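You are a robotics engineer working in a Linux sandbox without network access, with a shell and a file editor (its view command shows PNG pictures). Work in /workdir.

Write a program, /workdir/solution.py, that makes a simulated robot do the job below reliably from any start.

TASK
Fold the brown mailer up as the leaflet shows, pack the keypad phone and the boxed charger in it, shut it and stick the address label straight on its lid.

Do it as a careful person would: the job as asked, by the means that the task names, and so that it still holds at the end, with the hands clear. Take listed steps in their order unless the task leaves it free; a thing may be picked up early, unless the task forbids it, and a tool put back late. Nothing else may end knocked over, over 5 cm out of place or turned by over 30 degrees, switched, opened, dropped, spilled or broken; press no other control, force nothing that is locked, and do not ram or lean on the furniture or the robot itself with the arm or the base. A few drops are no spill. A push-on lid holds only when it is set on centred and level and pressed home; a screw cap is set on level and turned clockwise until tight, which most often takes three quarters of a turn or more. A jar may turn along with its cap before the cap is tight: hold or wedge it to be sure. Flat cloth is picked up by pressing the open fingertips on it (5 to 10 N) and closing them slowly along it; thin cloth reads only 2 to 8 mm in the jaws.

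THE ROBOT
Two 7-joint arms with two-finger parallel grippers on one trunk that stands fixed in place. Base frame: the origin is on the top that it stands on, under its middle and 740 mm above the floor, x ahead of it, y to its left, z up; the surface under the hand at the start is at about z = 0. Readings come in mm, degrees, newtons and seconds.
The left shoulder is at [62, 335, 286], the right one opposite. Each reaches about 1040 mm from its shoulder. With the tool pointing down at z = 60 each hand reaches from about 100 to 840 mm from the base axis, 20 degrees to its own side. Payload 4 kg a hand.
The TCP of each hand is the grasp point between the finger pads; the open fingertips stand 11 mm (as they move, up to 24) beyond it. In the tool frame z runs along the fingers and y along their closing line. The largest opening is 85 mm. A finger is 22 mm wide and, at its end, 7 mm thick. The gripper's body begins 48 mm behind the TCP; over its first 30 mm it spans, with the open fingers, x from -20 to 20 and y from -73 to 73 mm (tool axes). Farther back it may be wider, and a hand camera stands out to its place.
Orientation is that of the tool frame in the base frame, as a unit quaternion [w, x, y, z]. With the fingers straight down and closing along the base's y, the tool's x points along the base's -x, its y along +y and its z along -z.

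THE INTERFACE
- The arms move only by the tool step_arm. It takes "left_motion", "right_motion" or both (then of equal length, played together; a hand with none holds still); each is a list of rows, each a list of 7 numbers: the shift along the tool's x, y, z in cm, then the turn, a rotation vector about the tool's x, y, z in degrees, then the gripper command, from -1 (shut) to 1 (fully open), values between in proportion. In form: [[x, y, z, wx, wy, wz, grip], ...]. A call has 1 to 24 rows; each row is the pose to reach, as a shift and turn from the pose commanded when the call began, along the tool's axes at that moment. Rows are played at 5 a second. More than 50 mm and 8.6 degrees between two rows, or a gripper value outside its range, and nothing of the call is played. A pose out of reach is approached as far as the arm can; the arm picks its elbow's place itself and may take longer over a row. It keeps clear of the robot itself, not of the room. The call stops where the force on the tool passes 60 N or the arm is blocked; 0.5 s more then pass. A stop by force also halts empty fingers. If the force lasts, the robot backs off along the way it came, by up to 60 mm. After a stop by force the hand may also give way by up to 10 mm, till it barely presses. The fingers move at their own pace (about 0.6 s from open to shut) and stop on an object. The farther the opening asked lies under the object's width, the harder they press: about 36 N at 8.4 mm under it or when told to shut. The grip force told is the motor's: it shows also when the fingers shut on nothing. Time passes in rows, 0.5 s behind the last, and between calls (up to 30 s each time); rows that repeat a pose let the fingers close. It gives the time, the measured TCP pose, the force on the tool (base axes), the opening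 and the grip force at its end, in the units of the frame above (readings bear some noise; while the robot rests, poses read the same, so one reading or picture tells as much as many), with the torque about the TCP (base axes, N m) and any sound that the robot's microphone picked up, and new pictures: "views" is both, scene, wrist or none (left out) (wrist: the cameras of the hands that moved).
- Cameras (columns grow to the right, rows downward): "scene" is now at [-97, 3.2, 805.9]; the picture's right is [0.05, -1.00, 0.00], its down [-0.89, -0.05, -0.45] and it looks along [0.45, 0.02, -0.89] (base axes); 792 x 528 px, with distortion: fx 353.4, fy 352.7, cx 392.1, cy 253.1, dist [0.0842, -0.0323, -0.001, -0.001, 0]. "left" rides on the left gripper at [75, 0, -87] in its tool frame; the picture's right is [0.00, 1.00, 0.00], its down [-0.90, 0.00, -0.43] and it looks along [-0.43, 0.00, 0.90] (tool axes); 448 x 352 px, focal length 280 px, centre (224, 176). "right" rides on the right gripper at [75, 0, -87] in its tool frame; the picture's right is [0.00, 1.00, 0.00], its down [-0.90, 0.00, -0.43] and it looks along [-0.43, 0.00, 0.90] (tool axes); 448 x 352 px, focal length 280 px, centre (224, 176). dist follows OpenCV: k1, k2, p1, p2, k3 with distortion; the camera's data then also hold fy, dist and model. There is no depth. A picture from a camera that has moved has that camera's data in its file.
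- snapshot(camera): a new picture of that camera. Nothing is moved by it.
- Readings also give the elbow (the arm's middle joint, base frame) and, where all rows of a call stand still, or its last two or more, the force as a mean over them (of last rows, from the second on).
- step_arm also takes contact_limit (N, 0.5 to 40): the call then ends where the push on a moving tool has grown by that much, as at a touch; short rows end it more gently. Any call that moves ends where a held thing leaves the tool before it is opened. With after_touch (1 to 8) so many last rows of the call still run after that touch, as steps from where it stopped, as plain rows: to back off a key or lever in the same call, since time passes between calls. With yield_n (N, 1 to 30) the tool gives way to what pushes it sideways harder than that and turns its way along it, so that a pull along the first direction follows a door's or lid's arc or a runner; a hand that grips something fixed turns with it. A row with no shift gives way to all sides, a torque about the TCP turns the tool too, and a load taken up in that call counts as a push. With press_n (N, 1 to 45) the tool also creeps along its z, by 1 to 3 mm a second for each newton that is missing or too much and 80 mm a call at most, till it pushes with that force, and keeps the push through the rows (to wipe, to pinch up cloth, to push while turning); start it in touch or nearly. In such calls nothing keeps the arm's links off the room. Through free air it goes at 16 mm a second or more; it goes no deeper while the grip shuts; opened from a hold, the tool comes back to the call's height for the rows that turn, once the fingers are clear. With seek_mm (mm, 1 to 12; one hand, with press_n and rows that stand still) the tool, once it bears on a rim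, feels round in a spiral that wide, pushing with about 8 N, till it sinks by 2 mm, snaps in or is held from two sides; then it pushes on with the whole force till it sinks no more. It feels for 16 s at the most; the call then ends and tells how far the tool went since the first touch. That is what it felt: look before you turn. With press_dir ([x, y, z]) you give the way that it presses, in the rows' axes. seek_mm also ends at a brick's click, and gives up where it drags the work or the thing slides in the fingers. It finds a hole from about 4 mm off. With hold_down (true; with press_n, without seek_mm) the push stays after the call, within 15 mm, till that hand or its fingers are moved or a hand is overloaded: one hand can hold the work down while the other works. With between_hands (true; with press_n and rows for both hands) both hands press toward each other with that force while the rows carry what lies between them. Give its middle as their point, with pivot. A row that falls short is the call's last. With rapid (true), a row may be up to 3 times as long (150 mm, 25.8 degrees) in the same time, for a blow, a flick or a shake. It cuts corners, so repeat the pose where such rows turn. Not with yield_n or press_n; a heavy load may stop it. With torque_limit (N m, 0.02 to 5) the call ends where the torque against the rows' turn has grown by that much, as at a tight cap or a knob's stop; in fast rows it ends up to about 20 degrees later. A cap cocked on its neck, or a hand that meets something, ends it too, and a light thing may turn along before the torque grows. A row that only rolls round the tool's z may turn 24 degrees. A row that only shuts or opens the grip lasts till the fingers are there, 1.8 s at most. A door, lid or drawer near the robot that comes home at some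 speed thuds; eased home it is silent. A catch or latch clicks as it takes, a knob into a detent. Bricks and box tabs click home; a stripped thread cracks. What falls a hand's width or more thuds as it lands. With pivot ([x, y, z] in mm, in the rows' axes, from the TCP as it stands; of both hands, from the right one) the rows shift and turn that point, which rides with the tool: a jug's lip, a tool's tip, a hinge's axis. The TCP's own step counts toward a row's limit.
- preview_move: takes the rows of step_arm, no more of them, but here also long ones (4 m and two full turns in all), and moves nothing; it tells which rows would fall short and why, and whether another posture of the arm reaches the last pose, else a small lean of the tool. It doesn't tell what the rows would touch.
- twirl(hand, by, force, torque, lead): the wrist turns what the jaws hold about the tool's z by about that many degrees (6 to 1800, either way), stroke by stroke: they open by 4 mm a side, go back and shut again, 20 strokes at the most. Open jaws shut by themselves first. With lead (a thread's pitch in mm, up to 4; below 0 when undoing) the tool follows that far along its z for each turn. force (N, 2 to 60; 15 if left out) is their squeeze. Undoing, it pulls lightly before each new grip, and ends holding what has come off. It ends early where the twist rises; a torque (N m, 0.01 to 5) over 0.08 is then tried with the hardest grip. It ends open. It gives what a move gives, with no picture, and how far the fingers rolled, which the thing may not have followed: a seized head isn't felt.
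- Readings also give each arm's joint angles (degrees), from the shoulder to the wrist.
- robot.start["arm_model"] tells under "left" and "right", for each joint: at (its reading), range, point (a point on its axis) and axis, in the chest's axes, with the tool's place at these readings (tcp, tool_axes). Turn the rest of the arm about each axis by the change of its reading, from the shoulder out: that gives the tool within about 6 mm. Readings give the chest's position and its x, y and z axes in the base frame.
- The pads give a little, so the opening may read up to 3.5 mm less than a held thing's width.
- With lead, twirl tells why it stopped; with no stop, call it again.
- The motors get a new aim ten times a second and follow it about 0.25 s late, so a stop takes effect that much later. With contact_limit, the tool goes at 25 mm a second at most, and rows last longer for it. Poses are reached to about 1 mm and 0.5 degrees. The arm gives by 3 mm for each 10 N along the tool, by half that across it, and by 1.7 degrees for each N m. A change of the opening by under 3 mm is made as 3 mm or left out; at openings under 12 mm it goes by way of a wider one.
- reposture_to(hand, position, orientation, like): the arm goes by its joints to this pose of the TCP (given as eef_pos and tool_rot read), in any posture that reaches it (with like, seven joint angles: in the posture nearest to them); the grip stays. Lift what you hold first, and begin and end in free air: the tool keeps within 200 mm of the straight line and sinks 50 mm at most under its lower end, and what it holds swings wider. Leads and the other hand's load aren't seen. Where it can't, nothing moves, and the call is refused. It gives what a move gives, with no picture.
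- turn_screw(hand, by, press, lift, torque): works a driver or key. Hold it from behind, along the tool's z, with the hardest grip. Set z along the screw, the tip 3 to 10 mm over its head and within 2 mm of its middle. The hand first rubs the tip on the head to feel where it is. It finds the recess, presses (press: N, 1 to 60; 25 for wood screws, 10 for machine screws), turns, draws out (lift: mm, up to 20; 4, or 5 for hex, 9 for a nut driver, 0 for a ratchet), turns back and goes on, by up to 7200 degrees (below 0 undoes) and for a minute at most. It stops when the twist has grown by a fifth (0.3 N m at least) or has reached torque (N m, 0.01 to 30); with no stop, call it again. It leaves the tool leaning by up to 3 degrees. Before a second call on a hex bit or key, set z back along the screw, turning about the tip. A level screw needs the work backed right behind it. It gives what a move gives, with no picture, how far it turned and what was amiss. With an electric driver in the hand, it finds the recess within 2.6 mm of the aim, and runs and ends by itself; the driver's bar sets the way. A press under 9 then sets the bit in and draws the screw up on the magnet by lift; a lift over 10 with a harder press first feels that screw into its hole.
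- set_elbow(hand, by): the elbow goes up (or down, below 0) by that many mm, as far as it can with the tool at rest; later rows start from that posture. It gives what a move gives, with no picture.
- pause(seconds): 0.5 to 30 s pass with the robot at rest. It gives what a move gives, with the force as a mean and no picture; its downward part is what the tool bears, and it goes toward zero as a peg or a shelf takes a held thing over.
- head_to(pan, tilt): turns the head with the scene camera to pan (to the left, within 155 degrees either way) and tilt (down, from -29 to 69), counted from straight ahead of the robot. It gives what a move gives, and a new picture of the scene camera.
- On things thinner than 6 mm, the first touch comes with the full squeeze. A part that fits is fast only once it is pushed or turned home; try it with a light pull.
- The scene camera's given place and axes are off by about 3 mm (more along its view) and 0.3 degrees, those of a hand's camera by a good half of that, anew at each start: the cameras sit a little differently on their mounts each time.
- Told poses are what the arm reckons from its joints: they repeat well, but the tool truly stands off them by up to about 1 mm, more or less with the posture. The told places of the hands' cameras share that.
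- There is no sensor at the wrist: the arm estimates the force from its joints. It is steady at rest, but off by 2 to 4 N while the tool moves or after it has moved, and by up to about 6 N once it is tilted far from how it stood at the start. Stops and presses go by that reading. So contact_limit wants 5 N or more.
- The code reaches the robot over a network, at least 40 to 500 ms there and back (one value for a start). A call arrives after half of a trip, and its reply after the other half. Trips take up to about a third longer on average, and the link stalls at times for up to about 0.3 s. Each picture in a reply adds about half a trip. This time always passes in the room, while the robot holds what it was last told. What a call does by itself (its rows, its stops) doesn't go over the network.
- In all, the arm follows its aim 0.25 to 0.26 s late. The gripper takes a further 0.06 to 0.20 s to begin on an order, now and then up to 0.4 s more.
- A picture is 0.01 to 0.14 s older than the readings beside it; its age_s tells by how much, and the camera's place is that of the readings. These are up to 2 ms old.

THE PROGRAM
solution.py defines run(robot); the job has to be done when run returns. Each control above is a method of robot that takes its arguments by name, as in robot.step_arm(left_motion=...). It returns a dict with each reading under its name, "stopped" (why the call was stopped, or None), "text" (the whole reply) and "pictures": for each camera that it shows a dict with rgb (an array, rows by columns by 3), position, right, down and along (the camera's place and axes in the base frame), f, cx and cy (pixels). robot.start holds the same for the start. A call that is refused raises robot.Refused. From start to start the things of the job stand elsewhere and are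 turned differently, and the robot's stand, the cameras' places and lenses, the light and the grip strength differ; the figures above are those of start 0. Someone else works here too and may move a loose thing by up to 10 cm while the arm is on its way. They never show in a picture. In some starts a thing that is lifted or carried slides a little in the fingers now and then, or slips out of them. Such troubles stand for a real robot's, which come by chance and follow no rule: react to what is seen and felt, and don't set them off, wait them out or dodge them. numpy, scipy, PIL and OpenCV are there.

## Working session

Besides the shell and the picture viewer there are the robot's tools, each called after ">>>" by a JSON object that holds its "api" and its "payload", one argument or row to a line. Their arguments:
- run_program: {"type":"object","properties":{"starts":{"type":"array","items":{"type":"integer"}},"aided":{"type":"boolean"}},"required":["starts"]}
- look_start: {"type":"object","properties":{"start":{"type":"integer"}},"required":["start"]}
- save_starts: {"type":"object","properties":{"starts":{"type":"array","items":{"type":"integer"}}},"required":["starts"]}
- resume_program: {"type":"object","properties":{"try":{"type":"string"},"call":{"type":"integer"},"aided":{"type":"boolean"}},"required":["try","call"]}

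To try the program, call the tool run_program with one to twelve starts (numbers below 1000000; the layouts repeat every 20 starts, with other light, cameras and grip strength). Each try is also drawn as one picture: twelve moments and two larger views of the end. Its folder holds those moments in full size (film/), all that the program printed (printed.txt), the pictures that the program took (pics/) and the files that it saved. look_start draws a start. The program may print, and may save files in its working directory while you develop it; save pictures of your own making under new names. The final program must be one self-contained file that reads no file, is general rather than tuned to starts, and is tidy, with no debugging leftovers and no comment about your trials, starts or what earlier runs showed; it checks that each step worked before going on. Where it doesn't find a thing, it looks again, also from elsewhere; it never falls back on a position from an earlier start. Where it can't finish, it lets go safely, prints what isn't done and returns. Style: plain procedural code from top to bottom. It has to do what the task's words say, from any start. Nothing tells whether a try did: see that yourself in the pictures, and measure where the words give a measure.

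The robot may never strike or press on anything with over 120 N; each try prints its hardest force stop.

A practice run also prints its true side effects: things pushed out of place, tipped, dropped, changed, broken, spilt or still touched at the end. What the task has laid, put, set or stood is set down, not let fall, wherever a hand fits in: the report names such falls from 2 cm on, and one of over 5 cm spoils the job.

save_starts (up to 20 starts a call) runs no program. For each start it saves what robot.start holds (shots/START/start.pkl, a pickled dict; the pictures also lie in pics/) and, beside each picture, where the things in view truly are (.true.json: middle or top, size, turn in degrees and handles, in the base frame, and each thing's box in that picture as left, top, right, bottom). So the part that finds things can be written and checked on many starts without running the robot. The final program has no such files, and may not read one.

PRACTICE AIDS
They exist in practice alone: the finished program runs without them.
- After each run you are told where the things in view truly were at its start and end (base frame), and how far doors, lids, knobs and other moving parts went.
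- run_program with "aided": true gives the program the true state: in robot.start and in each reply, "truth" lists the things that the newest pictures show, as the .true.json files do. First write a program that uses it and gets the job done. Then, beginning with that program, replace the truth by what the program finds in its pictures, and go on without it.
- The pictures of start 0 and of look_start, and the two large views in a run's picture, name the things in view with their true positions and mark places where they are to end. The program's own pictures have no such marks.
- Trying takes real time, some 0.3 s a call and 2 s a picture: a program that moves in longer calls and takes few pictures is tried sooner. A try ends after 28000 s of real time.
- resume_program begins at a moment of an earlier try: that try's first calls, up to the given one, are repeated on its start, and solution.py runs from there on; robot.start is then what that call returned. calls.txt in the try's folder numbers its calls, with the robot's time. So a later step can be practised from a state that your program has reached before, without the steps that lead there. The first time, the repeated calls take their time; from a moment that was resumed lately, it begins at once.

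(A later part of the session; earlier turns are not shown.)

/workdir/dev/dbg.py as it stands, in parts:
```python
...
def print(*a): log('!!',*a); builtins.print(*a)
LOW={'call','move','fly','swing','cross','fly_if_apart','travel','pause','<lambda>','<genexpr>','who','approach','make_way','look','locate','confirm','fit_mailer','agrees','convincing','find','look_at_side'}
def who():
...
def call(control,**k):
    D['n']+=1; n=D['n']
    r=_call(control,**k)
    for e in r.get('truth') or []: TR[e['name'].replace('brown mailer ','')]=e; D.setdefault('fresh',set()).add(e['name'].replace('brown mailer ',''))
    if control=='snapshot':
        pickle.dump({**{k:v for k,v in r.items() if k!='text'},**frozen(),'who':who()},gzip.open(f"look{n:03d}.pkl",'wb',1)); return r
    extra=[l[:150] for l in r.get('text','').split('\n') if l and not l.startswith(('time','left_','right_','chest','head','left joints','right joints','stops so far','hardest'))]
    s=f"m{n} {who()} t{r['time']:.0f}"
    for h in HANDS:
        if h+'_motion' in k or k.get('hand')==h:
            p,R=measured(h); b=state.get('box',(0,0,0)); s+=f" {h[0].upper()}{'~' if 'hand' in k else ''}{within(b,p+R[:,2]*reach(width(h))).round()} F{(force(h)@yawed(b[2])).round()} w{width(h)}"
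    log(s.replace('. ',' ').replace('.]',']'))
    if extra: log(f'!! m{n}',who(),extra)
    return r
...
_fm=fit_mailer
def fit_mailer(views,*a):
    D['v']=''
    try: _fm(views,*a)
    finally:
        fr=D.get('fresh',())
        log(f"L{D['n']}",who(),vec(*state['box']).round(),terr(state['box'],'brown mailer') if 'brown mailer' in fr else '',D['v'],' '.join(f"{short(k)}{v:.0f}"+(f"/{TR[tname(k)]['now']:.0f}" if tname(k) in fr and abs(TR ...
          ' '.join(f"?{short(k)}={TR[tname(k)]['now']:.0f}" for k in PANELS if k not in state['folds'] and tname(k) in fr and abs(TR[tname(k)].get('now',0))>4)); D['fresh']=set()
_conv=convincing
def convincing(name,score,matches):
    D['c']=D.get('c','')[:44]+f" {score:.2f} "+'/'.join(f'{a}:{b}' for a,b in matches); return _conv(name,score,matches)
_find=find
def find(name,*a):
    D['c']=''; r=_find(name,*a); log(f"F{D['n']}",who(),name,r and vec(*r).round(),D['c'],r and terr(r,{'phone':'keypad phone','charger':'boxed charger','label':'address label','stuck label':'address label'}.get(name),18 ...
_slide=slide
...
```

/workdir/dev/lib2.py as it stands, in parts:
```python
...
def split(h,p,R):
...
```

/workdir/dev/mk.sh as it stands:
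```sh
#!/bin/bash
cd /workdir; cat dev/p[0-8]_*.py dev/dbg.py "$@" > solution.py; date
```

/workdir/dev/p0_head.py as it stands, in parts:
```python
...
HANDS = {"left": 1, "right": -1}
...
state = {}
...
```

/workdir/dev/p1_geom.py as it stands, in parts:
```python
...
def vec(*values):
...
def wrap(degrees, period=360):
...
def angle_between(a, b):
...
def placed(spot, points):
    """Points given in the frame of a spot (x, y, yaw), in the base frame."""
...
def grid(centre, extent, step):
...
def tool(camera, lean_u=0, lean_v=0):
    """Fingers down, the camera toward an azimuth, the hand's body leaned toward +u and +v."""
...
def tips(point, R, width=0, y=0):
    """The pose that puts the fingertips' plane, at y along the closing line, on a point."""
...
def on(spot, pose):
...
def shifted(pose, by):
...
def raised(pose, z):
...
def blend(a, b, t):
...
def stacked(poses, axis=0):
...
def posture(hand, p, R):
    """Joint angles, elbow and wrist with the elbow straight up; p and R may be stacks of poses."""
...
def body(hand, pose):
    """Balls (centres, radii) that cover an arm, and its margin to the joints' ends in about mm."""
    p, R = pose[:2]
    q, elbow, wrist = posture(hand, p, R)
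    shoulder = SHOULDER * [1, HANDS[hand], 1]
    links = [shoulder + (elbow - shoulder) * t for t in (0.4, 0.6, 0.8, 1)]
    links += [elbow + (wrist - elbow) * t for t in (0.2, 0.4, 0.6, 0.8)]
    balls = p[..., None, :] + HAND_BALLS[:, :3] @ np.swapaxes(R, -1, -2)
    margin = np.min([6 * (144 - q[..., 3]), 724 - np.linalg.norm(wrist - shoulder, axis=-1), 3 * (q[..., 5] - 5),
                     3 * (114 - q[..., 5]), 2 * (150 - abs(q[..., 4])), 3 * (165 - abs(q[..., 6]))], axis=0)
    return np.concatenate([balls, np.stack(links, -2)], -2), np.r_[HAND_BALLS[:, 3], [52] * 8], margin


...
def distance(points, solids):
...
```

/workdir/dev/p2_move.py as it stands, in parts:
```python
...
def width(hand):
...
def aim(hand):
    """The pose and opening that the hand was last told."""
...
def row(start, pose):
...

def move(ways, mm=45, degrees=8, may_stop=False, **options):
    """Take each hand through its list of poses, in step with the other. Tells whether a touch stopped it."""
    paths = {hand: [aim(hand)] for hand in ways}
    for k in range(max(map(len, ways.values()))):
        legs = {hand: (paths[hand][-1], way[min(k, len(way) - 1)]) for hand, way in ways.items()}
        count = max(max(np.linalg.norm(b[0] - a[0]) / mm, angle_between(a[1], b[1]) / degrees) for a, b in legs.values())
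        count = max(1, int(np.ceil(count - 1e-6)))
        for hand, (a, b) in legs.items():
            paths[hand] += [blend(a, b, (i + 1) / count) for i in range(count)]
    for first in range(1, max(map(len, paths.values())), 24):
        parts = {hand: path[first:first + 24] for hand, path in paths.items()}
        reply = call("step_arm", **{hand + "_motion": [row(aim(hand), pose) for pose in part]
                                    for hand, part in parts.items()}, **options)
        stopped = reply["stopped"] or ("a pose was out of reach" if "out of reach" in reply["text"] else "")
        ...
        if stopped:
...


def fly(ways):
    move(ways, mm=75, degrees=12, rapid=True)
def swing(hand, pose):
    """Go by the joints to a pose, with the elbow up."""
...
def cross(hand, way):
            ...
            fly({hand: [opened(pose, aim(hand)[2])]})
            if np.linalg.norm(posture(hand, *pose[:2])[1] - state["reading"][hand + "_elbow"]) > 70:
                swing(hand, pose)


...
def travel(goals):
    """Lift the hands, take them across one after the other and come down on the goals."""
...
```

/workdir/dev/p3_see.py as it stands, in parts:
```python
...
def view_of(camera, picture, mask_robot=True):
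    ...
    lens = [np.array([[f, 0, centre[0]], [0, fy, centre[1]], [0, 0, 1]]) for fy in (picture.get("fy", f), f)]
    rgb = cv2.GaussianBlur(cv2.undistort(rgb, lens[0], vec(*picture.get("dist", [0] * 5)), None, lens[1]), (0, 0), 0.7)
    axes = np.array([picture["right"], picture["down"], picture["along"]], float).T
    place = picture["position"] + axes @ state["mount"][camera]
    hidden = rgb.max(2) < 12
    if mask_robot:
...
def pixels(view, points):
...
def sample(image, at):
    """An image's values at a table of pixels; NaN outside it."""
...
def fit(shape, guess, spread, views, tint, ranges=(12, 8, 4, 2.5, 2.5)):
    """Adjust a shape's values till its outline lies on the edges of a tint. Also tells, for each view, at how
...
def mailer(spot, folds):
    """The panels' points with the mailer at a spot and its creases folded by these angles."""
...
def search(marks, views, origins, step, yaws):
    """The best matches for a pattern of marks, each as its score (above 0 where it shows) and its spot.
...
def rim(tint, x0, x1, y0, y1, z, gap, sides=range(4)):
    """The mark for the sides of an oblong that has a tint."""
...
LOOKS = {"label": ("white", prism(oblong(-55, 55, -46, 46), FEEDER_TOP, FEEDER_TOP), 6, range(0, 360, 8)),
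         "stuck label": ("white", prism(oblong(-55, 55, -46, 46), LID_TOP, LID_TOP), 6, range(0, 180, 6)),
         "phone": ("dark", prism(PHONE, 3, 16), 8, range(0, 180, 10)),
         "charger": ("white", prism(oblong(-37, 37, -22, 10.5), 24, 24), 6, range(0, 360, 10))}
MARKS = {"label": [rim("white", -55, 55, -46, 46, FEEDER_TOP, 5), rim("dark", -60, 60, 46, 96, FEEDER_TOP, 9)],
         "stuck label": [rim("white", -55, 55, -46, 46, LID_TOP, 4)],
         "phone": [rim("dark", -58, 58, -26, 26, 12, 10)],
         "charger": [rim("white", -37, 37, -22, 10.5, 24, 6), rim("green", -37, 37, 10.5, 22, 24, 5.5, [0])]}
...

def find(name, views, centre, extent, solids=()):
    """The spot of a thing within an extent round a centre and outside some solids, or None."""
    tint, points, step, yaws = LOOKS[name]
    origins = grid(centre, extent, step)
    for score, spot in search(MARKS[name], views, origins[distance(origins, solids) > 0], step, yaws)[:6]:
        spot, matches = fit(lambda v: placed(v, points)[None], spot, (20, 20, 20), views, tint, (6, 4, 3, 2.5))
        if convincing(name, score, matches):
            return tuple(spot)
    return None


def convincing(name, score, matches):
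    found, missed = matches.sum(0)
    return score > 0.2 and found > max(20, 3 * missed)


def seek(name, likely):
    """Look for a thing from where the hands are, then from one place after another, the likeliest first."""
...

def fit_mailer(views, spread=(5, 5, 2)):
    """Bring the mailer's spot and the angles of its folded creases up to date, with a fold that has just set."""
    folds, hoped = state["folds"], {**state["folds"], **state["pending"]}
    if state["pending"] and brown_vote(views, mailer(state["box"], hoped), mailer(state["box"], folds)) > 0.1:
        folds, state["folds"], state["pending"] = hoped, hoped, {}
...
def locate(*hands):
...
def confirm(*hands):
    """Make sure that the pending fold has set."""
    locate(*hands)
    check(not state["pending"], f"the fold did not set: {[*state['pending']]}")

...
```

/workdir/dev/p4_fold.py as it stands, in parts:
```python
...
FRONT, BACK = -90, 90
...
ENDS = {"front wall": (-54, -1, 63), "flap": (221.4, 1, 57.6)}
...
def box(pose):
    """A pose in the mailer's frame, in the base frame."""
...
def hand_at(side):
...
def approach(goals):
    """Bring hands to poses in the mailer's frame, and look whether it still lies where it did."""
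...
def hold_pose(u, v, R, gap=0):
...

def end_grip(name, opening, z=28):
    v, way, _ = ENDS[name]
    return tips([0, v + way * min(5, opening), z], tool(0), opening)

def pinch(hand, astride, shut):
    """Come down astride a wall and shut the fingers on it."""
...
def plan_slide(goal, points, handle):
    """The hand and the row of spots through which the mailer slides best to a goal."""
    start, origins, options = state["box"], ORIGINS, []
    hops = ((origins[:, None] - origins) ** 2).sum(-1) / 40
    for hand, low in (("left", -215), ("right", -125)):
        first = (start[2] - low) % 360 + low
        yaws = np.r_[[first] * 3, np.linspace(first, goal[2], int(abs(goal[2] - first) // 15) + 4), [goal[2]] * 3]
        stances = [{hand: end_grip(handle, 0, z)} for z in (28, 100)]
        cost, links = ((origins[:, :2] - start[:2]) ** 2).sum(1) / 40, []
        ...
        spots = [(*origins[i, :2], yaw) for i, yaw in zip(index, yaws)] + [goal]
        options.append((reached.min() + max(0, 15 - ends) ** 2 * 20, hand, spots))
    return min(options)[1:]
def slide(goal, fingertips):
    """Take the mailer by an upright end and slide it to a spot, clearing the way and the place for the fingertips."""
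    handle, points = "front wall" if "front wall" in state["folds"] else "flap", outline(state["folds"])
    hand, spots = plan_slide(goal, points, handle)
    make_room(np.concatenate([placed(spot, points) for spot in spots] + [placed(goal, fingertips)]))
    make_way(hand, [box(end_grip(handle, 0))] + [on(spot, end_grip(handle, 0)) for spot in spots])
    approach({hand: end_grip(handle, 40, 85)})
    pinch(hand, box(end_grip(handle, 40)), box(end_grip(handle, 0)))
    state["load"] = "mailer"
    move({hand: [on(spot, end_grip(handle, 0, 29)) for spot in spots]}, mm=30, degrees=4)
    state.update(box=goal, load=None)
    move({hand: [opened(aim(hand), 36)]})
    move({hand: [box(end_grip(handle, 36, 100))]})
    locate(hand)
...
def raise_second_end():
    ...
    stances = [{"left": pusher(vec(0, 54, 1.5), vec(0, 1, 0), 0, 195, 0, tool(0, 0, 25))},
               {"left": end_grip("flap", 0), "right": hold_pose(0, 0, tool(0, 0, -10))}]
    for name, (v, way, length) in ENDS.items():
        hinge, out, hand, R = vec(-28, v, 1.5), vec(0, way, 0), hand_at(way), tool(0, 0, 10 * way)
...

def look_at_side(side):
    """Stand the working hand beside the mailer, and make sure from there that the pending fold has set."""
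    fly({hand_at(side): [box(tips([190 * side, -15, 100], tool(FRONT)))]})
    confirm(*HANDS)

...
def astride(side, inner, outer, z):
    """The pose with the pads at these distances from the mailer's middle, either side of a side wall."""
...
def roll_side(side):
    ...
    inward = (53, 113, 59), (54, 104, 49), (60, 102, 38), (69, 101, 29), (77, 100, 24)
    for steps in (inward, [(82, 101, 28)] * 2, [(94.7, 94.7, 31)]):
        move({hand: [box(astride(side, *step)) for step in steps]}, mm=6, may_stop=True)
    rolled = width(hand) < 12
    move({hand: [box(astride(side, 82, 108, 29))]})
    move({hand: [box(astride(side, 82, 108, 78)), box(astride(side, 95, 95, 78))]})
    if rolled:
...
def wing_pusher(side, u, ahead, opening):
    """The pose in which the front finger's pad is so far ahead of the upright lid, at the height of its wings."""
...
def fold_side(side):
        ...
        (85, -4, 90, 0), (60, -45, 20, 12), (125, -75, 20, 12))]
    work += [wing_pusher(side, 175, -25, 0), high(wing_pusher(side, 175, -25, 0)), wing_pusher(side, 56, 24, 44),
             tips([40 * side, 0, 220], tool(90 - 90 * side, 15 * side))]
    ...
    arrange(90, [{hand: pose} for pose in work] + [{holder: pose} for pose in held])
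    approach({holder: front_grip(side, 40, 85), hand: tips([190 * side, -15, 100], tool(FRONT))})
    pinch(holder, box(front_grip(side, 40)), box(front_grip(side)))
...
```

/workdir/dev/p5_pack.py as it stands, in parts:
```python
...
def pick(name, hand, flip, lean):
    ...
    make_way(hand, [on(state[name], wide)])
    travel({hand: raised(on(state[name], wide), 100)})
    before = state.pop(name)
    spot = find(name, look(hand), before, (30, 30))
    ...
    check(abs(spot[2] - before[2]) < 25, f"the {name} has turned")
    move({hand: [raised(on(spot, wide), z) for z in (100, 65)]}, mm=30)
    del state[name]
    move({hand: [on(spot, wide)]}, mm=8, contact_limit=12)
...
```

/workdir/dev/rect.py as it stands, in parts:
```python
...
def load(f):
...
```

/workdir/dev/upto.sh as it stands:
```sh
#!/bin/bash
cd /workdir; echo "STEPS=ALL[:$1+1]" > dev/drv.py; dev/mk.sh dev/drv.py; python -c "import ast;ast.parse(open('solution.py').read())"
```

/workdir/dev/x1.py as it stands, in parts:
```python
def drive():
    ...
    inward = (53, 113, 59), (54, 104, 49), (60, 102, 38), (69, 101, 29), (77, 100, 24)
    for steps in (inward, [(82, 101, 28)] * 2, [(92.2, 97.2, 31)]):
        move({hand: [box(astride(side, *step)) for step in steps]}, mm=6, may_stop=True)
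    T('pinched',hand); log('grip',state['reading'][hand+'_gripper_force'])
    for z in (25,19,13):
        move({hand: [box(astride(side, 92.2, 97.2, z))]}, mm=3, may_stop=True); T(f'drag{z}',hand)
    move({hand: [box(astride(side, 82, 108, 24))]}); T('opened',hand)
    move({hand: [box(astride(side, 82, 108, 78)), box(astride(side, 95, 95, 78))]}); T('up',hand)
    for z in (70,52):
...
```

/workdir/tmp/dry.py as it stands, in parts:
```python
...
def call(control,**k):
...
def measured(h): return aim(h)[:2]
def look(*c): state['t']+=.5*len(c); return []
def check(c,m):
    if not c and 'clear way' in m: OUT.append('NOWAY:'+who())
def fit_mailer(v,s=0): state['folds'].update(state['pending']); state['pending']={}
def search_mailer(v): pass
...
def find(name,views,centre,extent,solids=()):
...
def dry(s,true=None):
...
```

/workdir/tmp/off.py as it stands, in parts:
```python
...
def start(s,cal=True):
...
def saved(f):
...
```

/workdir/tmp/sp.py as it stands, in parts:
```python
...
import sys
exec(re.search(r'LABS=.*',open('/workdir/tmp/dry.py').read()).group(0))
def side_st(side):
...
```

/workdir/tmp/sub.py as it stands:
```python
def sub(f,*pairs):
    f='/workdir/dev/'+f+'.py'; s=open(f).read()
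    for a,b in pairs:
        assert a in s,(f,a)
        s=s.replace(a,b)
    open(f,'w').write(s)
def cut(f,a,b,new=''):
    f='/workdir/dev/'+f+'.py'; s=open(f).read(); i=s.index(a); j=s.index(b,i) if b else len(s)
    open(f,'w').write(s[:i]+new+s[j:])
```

```bash
cd /workdir && python - <<'E'
exec(open('/workdir/tmp/sub.py').read())
cut('p2_move','def move(ways','def fly(','''def elbow_drift(hand):
    """How far the elbow has swung from straight up."""
    return np.linalg.norm(posture(hand, *measured(hand))[1] - state["reading"][hand + "_elbow"])


def safe_rows(hand, poses):
    """Raise an elbow that has swung too far for its room. Tells how many rows it can then be left to itself."""
    room = distance(posture(hand, *stacked(poses)[:2])[1], state["walls"]).min() - 60
    if elbow_drift(hand) > np.clip(room / 3, 18, 70):
        call("set_elbow", hand=hand, by=80)
    swings = [3 * angle_between(poses[0][1], pose[1]) + np.linalg.norm(pose[0] - poses[0][0]) / 4 for pose in poses[1:]]
    return max(1, np.count_nonzero(np.maximum.accumulate(swings) < max(30, room * 0.6)))


def move(ways, mm=45, degrees=8, may_stop=False, **options):
    """Take each hand through its list of poses, in step with the other. Tells whether a touch stopped it."""
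    paths = {hand: [] for hand in ways}
    for k in range(max(map(len, ways.values()))):
        legs = {hand: ((paths[hand] or [aim(hand)])[-1], way[min(k, len(way) - 1)]) for hand, way in ways.items()}
        count = max(max(np.linalg.norm(b[0] - a[0]) / mm, angle_between(a[1], b[1]) / degrees) for a, b in legs.values())
        count = max(1, int(np.ceil(count - 1e-6)))
        for hand, (a, b) in legs.items():
            paths[hand] += [blend(a, b, (i + 1) / count) for i in range(count)]
    while any(paths.values()):
        count = min(safe_rows(hand, [aim(hand), *path[:24]]) for hand, path in paths.items())
        reply = call("step_arm", **{hand + "_motion": [row(aim(hand), pose) for pose in path[:count]]
                                    for hand, path in paths.items()}, **options)
        stopped = reply["stopped"] or ("a pose was out of reach" if "out of reach" in reply["text"] else "")
        for hand, path in paths.items():
            state["aim"][hand] = (*measured(hand), path[count - 1][2]) if stopped else path[count - 1]
        if stopped and "left the tool" in reply["text"] and not state["load"]:
            done = int(reply["text"].split("stopped in row ")[1].split()[0]) - 1
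            return move({hand: path[done:] for hand, path in paths.items()}, mm, degrees, may_stop, **options)
        if stopped:
            check(may_stop, stopped)
            return True
        paths = {hand: path[count:] for hand, path in paths.items()}
    return False


''')
sub('p2_move',('''            if np.linalg.norm(posture(hand, *pose[:2])[1] - state["reading"][hand + "_elbow"]) > 70:
                swing(hand, pose)
''',''))
sub('p1_geom',('3 * (q[..., 5] - 5)','3 * (q[..., 5] - 12)'))
sub('p3_see',
('''    rgb = cv2.GaussianBlur(cv2.undistort(rgb, lens[0], vec(*picture.get("dist", [0] * 5)), None, lens[1]), (0, 0), 0.7)
''','''    rgb, shown = (cv2.GaussianBlur(cv2.undistort(image, lens[0], vec(*picture.get("dist", [0] * 5)), None, lens[1]), (0, 0), 0.7)
                  for image in (rgb, np.ones(rgb.shape[:2], np.float32)))
'''),
('hidden = rgb.max(2) < 12','hidden = shown < 0.9'),
('''"phone": [rim("dark", -58, 58, -26, 26, 12, 10)],''','''"phone": [rim("dark", -58, 58, -26, 26, 12, 10), rim("dark", -56.5, 56.5, -24, 24, 12, 3.5)],'''),
('views, tint, (6, 4, 3, 2.5))','views, tint, (8, 6, 4, 3, 2.5))'),
('def fit_mailer(views, spread=(5, 5, 2)):','def fit_mailer(views, spread=(5, 5, 2), proof=0.1):'),
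('mailer(state["box"], folds)) > 0.1:','mailer(state["box"], folds)) > proof:'),
('''    """Make sure that the pending fold has set."""
    locate(*hands)
''','''    """Make sure that the pictures do not speak against the fold just made."""
    fit_mailer(look(*hands, "scene"), proof=-0.1)
'''))
sub('p4_fold',
('''def end_grip(name, opening, z=28):
    v, way, _ = ENDS[name]
    return tips([0, v + way * min(5, opening), z], tool(0), opening)''','''def end_grip(name, opening, z=28, camera=0):
    v, way, _ = ENDS[name]
    return tips([0, v + way * min(5, opening), z], tool(camera), opening)'''),
('''    """The hand and the row of spots through which the mailer slides best to a goal."""''','''    """The hand, its camera's side and the row of spots through which the mailer slides best to a goal."""'''),
('''    for hand, low in (("left", -215), ("right", -125)):
        first = (start[2] - low) % 360 + low
''','''    firsts = [yaw for yaw in goal[2] + wrap(start[2] - goal[2]) + vec(-360, 0, 360) if abs(yaw - goal[2]) < 240]
    for hand, camera, first in product(HANDS, (0, 180), firsts):
'''),
('stances = [{hand: end_grip(handle, 0, z)} for z in (28, 100)]','stances = [{hand: end_grip(handle, 0, z, camera)} for z in (28, 100)]'),
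('''        options.append((reached.min() + max(0, 15 - ends) ** 2 * 20, hand, spots))''','''        rolls = abs(first + camera - 360 * round((first + camera) / 360)) + abs(wrap(goal[2] + camera))
        options.append((reached.min() + max(0, 15 - ends) ** 2 * 20 + rolls / 2, hand, camera, spots))'''.replace('abs(first + camera - 360 * round((first + camera) / 360))','abs(wrap(first + camera))')),
('''    handle, points = "front wall" if''','''    def grip(opening, z=28):
        return end_grip(handle, opening, z, camera)

    handle, points = "front wall" if'''),
('hand, spots = plan_slide','hand, camera, spots = plan_slide'),
('[box(end_grip(handle, 0))] + [on(spot, end_grip(handle, 0)) for spot in spots]','[box(grip(0))] + [on(spot, grip(0)) for spot in spots]'),
('approach({hand: end_grip(handle, 40, 85)})','approach({hand: grip(40, 85)})'),
('pinch(hand, box(end_grip(handle, 40)), box(end_grip(handle, 0)))','pinch(hand, box(grip(40)), box(grip(0)))'),
('on(spot, end_grip(handle, 0, 29))','on(spot, grip(0, 29))'),
('box(end_grip(handle, 36, 100))','box(grip(36, 100))'),
('"right": hold_pose(0, 0, tool(0, 0, -10))','"right": hold_pose(0, -12, tool(0))'),
('(0, 0, tool(0, 0, -10))\n','(0, -12, tool(0))\n'),
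('''    for steps in (inward, [(82, 101, 28)] * 2, [(94.7, 94.7, 31)]):
        move({hand: [box(astride(side, *step)) for step in steps]}, mm=6, may_stop=True)
    rolled = width(hand) < 12
    move({hand: [box(astride(side, 82, 108, 29))]})
''','''    for steps in (inward, [(82, 101, 28)] * 2, [(92.2, 97.2, 31)]):
        move({hand: [box(astride(side, *step)) for step in steps]}, mm=6, may_stop=True)
    rolled = width(hand) < 12
    if rolled:
        move({hand: [box(astride(side, 92.2, 97.2, z)) for z in (5, 5, 20)]}, mm=4, may_stop=True)
    move({hand: [box(astride(side, 82, 108, 24))]})
'''),
('''    fly({hand_at(side): [box(tips([190 * side, -15, 100], tool(FRONT)))]})
    confirm''','''    fly({hand_at(side): [box(side_view(side))]})
    confirm'''),
('''def look_at_side(side):''','''def side_view(side):
    return tips([200 * side, -12, 100], tool(FRONT, 0, 15))


def look_at_side(side):'''),
('hand: tips([190 * side, -15, 100], tool(FRONT))})','hand: side_view(side)})'),
('work += [wing_pusher(side, 175, -25, 0), high','work += [side_view(side), wing_pusher(side, 175, -25, 0), high'))
sub('p5_pack',
('''    travel({hand: raised(on(state[name], wide), 100)})
''','''    back = wide[1] @ vec(20 if name == "phone" else 0, 0, -100)
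    travel({hand: on(state[name], shifted(wide, back))})
'''),
('''    move({hand: [raised(on(spot, wide), z) for z in (100, 65)]}, mm=30)
''','''    move({hand: [on(spot, shifted(wide, -wide[1][:, 2] * 40))]}, mm=30)
'''))
sub('dbg',('''w{width(h)}"''','''w{width(h)} e{elbow_drift(h):.0f}"'''),("def fit_mailer(views,*a):","def fit_mailer(views,*a,**k):"),("_fm(views,*a)","_fm(views,*a,**k)"),("'find','look_at_side'","'find','look_at_side','safe_rows'"),("'~' if 'hand' in k","'^' if 'by' in k else '~' if 'hand' in k"))
s=open('/workdir/tmp/dry.py').read().replace("def fit_mailer(v,s=0)","def fit_mailer(v,s=0,proof=0)")
open('/workdir/tmp/dry.py','w').write(s)
E
cat > tmp/t3.py <<'E'
exec(open('/workdir/tmp/off.py').read())
_c=convincing
def convincing(n,s,m): print(f'  {s:.2f}',m.sum(0),end=''); return _c(n,s,m)
for f in sorted(glob.glob('/workdir/runs/050_*/look*.pkl')):
    if pickle.load(gzip.open(f))['who']!='pick': continue
    r,p,v=saved(f)
    for e in r['truth']:
        n={'keypad phone':'phone','boxed charger':'charger'}.get(e['name'])
        if n and n not in r:
            t=vec(*e['centre'][:2],e['yaw']); s=find(n,[v],t+[5,-7,0],(30,30)); print(f[-20:],n,s and vec(*(s-t)[:2],wrap(s[2]-t[2],180)))
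E
python tmp/t3.py; cat tmp/dryall.sh; bash tmp/dryall.sh 2>&1 | cut -c1-230
```

```text
  0.20 [37 58]  0.20 [57 40]  0.17 [44 55]  0.14 [97  1]  0.13 [57 19]  0.08 [26 73]start140/look045.pkl phone None
  0.20 [52 45]  0.20 [37 58]  0.17 [43 56]  0.15 [59 23]  0.11 [52 23]  0.08 [29 70]start140/look063.pkl phone None
  0.50 [66  0]start141/look042.pkl charger [ 0.3 -2.4 -0.4]
  0.50 [70  0]start142/look125.pkl charger [-0.7 -1.4  0.3]
  0.47 [93  3]start146/look042.pkl phone [-2.3  3.   1.7]
  0.50 [63  0]start146/look057.pkl charger [-0.6  1.8  0. ]
  0.32 [80 17]start147/look045.pkl phone [ 0.6 -0.2  0. ]
  0.25 [67  0]start148/look043.pkl phone [ 0.8 -0.3  0.5]
  0.37 [78  0]start149/look096.pkl phone [ 1.1 -0.1 -0. ]
  0.36 [78  0]start149/look111.pkl phone [ 1.5  0.  -0.2]
cd /workdir; (python tmp/dry.py 0 2 4 6 8 10 12 14 16 18 > tmp/o0 2>&1 & python tmp/dry.py 1 3 5 7 9 11 13 15 17 19 > tmp/o1 2>&1; wait); cat tmp/o0 tmp/o1 | sed -E 's/\[ +/[/g; s/\.( |\])/\1/g; s/  +/ /g' | sort -n
Still running in the background as job /tmp/bash_jobs.1000/e4431908300b (pid 8770).
```

```bash
cd /workdir && cat > tmp/t6.py <<'E'
exec(open('/workdir/tmp/off.py').read())
r,p,v=saved('/workdir/runs/050_start140/look045.pkl'); t=(553,226,-118)
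for tint,a,b in MARKS['phone']:
    A,B=(sample(v[tint],pixels(v,placed(t,x)[None]))[0] for x in (a,b)); print((A-B).round(1))
print(search(MARKS['phone'],[v],grid((558,219),(30,30),8),8,range(0,180,10))[:3])
E
python tmp/t6.py
```

```text
[ 2.   1.8  0.6 -0.7 -0.5 -0.3  0.1  0.3  0.4  0.7  3.   2.4  nan  2.2  2.8  2.2]
[ 1.5  1.6  0.5 -0.5 -0.8 -0.4 -0.   0.6  0.2  0.6  1.6  1.1  1.5  1.3  2.   1.8]
[(np.float32(0.2007728), (np.float64(554.6666666666666), np.float64(221.0), 76.0)), (np.float32(0.1994491), (np.float64(557.3333333333334), np.float64(221.0), 74.0)), (np.float32(0.1685513), (np.float64(565.3333333333334), np.float64(226.33333333333334), 86.0))]
```

```bash
cd /workdir && python - <<'E'
exec(open('/workdir/tmp/sub.py').read())
cut('p3_see','def find(name','def seek(','''def find(name, views, centre, extent, solids=()):
    """The spot of a thing within an extent round a centre and outside some solids, or None."""
    tint, points, step, yaws = LOOKS[name]
    origins, sightings = grid(centre, extent, step), []
    for score, spot in search(MARKS[name], views, origins[distance(origins, solids) > 0], step, yaws):
        for _ in range(2):
            spot, matches = fit(lambda v: placed(v, points)[None], spot, (20, 20, 20), views, tint, (9, 6, 4, 2.5))
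        found, missed = matches.sum(0)
        sightings.append((convincing(score, found, missed), (found - 3 * missed) * (1 + score), tuple(spot)))
    return max(sightings)[2] if max(sightings)[0] else None


def convincing(score, found, missed):
    return score > 0.1 and found > max(3 * missed, 20, 6 / score)


''')
cut('dbg','_conv=convincing','_find=find','''_conv=convincing
def convincing(score,a,b):
    D['c'].append((_conv(score,a,b),(a-3*b)*(1+score),f"{score:.2f} {a}:{b}")); return D['c'][-1][0]
''')
sub('dbg',("D['c']=''; r","D['c']=[]; r"),("round(),D['c'],r and","round(),max(D['c'])[2],r and"))
E
sed -i '/^_c=conv/d;/^def convincing/d' tmp/t3.py; python tmp/t3.py; cat /tmp/bash_jobs.1000/e4431908300b/stdout | tail -20
```

```text
start140/look045.pkl phone [0.4 1.2 0.1]
start140/look063.pkl phone [0.4 1.2 0. ]
start141/look042.pkl charger [ 0.3 -2.5 -0.3]
start142/look125.pkl charger [-0.7 -1.4  0.3]
start146/look042.pkl phone [-2.1  3.   1.7]
start146/look057.pkl charger [-0.6  1.8  0. ]
start147/look045.pkl phone [ 0.6 -0.2 -0. ]
start148/look043.pkl phone [ 0.8 -0.3  0.5]
start149/look096.pkl phone [ 1.1 -0.1 -0. ]
start149/look111.pkl phone [ 1.6  0.  -0.2]
  0.20 [37 58]  0.20 [57 40]  0.17 [44 55]  0.14 [97  1]  0.13 [57 19]  0.08 [26 73]start140/look045.pkl phone None
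  0.20 [52 45]  0.20 [37 58]  0.17 [43 56]  0.15 [59 23]  0.11 [52 23]  0.08 [29 70]start140/look063.pkl phone None
  0.50 [66  0]start141/look042.pkl charger [ 0.3 -2.4 -0.4]
  0.50 [70  0]start142/look125.pkl charger [-0.7 -1.4  0.3]
  0.47 [93  3]start146/look042.pkl phone [-2.3  3.   1.7]
  0.50 [63  0]start146/look057.pkl charger [-0.6  1.8  0. ]
  0.32 [80 17]start147/look045.pkl phone [ 0.6 -0.2  0. ]
  0.25 [67  0]start148/look043.pkl phone [ 0.8 -0.3  0.5]
  0.37 [78  0]start149/look096.pkl phone [ 1.1 -0.1 -0. ]
  0.36 [78  0]start149/look111.pkl phone [ 1.5  0.  -0.2]
cd /workdir; (python tmp/dry.py 0 2 4 6 8 10 12 14 16 18 > tmp/o0 2>&1 & python tmp/dry.py 1 3 5 7 9 11 13 15 17 19 > tmp/o1 2>&1; wait); cat tmp/o0 tmp/o1 | sed -E 's/\[ +/[/g; s/\.( |\])/\1/g; s/  +/ /g' | sort -n
```

```bash
tail -20 /tmp/bash_jobs.1000/e4431908300b/stdout | sed -E 's/ cpu[0-9]+//; s/lay (left|right).*\|/|/' | cut -c1-220
```

```text
0 t754 S[350 195 0] park phone left [450 600 240] park charger left [590 480 330] S[395 135 90] S[305 330 100] S[335 -60 90] | >pick:lL6
1 t752 S[425 -60 0] park charger left [310 580 90] S[440 120 90] S[380 225 100] park phone left [430 540 60] S[350 15 80] | >rest:lj-41 raise_side:rF7 fold_ear:lP7
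2 t807 S[380 15 10] park phone right [390 360 90] S[425 120 90] park phone left [390 500 90] S[290 330 100] park phone left [430 540 90] park charger right [590 60 300] S[365 -60 80] | >rest:lj-2
3 t782 S[335 -120 -10] S[380 135 100] park phone left [370 460 270] park charger left [290 520 210] S[440 -240 100] S[425 -330 90] S[335 -60 90] | >rest:rj-20 pick:lj1 >pick:lL7 fold_ear:rF2 roll
4 t752 S[395 0 10] S[485 0 110] S[320 330 100] park phone left [450 520 270] park charger left [210 -220 0] S[365 -60 80] | >rest:lj-11 fold_side:rF7 raise_side:rF4
5 t719 S[395 60 0] S[425 195 90] S[470 0 90] S[455 -45 90] S[485 15 90] park phone left [210 640 150] | 
6 t829 S[425 -285 0] S[440 45 90] park phone left [390 340 150] park charger left [450 380 240] S[425 -195 100] S[395 -315 90] S[395 0 90] park charger left [450 360 240] | >rest:rj-13 slide:r
7 t716 S[365 -30 -10] S[425 135 100] park phone left [410 500 90] S[335 270 100] S[440 90 80] | 
8 t745 S[410 -60 0] park phone left [390 520 150] S[470 30 110] S[500 -165 100] S[470 -270 90] S[335 -60 90] | >rest:lj-1 >fold_side:lj-18
9 t799 S[350 -135 -10] S[425 120 90] park phone left [390 440 120] park charger left [470 480 0] S[335 270 100] park phone left [470 460 270] S[305 -90 70] S[395 0 90] | >rest:rj-13 peel:rj6 >pu
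10 t733 S[425 -105 0] S[485 -15 110] S[500 -120 90] S[425 -240 90] S[410 0 100] park phone left [410 500 0] | >rest:lj-40 >fold_side:lj4
11 t788 S[335 0 -10] park charger left [410 440 120] S[425 120 90] park phone right [590 -160 150] S[380 120 100] S[320 -135 70] park phone left [570 -180 120] NOWAY:check | >rest:lj-11 >rest:rj-
12 t780 S[395 -90 10] park phone left [370 440 330] S[425 120 90] park charger left [470 460 180] S[380 90 100] S[350 -60 80] | >rest:lj-3 peel:rj-1 fold_wing:lj-3
13 t791 S[410 -195 0] S[410 120 90] park phone left [370 440 120] park charger right [470 420 0] S[380 45 100] S[320 -150 70] S[395 0 90] | >rest:lj-3 >put:rj6 set_down:rP6
14 t765 S[365 -15 0] S[455 -15 110] S[365 105 100] S[305 -90 70] S[395 0 90] park phone left [390 420 270] park charger left [430 440 60] | >rest:rj-26 slide:lP-2 >slide:lP3 >pick:lp2 pick:lp5 p
15 t740 S[410 0 10] park charger left [350 540 240] S[425 135 90] S[500 -120 90] S[455 -240 90] S[440 0 100] | >rest:lj-24 >fold_side:lj4 peel_label:rj-5
16 t785 S[410 -60 0] S[425 135 90] park phone right [530 -220 150] S[395 45 100] S[380 -225 80] S[395 0 90] park phone left [410 480 150] park charger right [370 380 330] | >rest:lj-1 >slide:l
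17 t816 S[395 -255 0] park phone right [390 340 210] park charger left [470 380 30] S[410 45 80] S[380 15 100] S[320 -240 70] S[395 0 90] | >pick:lL3 >pick:rh-3 set_down:lP-0 put:lP6 raise_lid
18 t815 S[410 -195 0] park phone left [410 440 180] S[410 120 90] park charger left [310 480 0] S[395 45 100] S[365 -180 80] S[395 -15 90] park charger right [410 400 0] | >rest:lj-3 >raise_end:l
19 t705 S[410 0 0] S[440 120 90] S[470 -15 90] S[455 -150 90] park phone left [310 600 0] | 
```

```bash
cd /workdir; cat tmp/o0 tmp/o1 | sort -n | python -c "
import sys,re
for l in sys.stdin:
    w=[x for x in l.split('|')[1].split() if '-' in x and not x.startswith('>rest')]
    if w: print(l.split()[0],*w)
"; dev/upto.sh 13
```

```text
2 >pick:rh-5
6 >put:lL-0 set_down:lL-0 put:lL-0 slide:lL-0 slide:lP-4
8 >fold_side:lj-18
9 >pick:lL-11 pick:lL-4
11 >pick:lj-35 >pack_phone:lj-23
12 peel:rj-1 fold_wing:lj-3
14 slide:lP-2 pick:lP-4
15 peel_label:rj-5
16 >slide:lj-6 >fold_side:lj-2 >put:rh-5
17 >pick:rh-3 set_down:lP-0
18 >put:lL-1 set_down:lL-1 put:lL-1 >slide:lL-1
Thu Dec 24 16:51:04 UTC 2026
```

```bash
cd /workdir; sed -i 's/^TRIES=2/TRIES=3/' dev/dbg.py; dev/upto.sh 13
```

```text
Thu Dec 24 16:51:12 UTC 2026
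```

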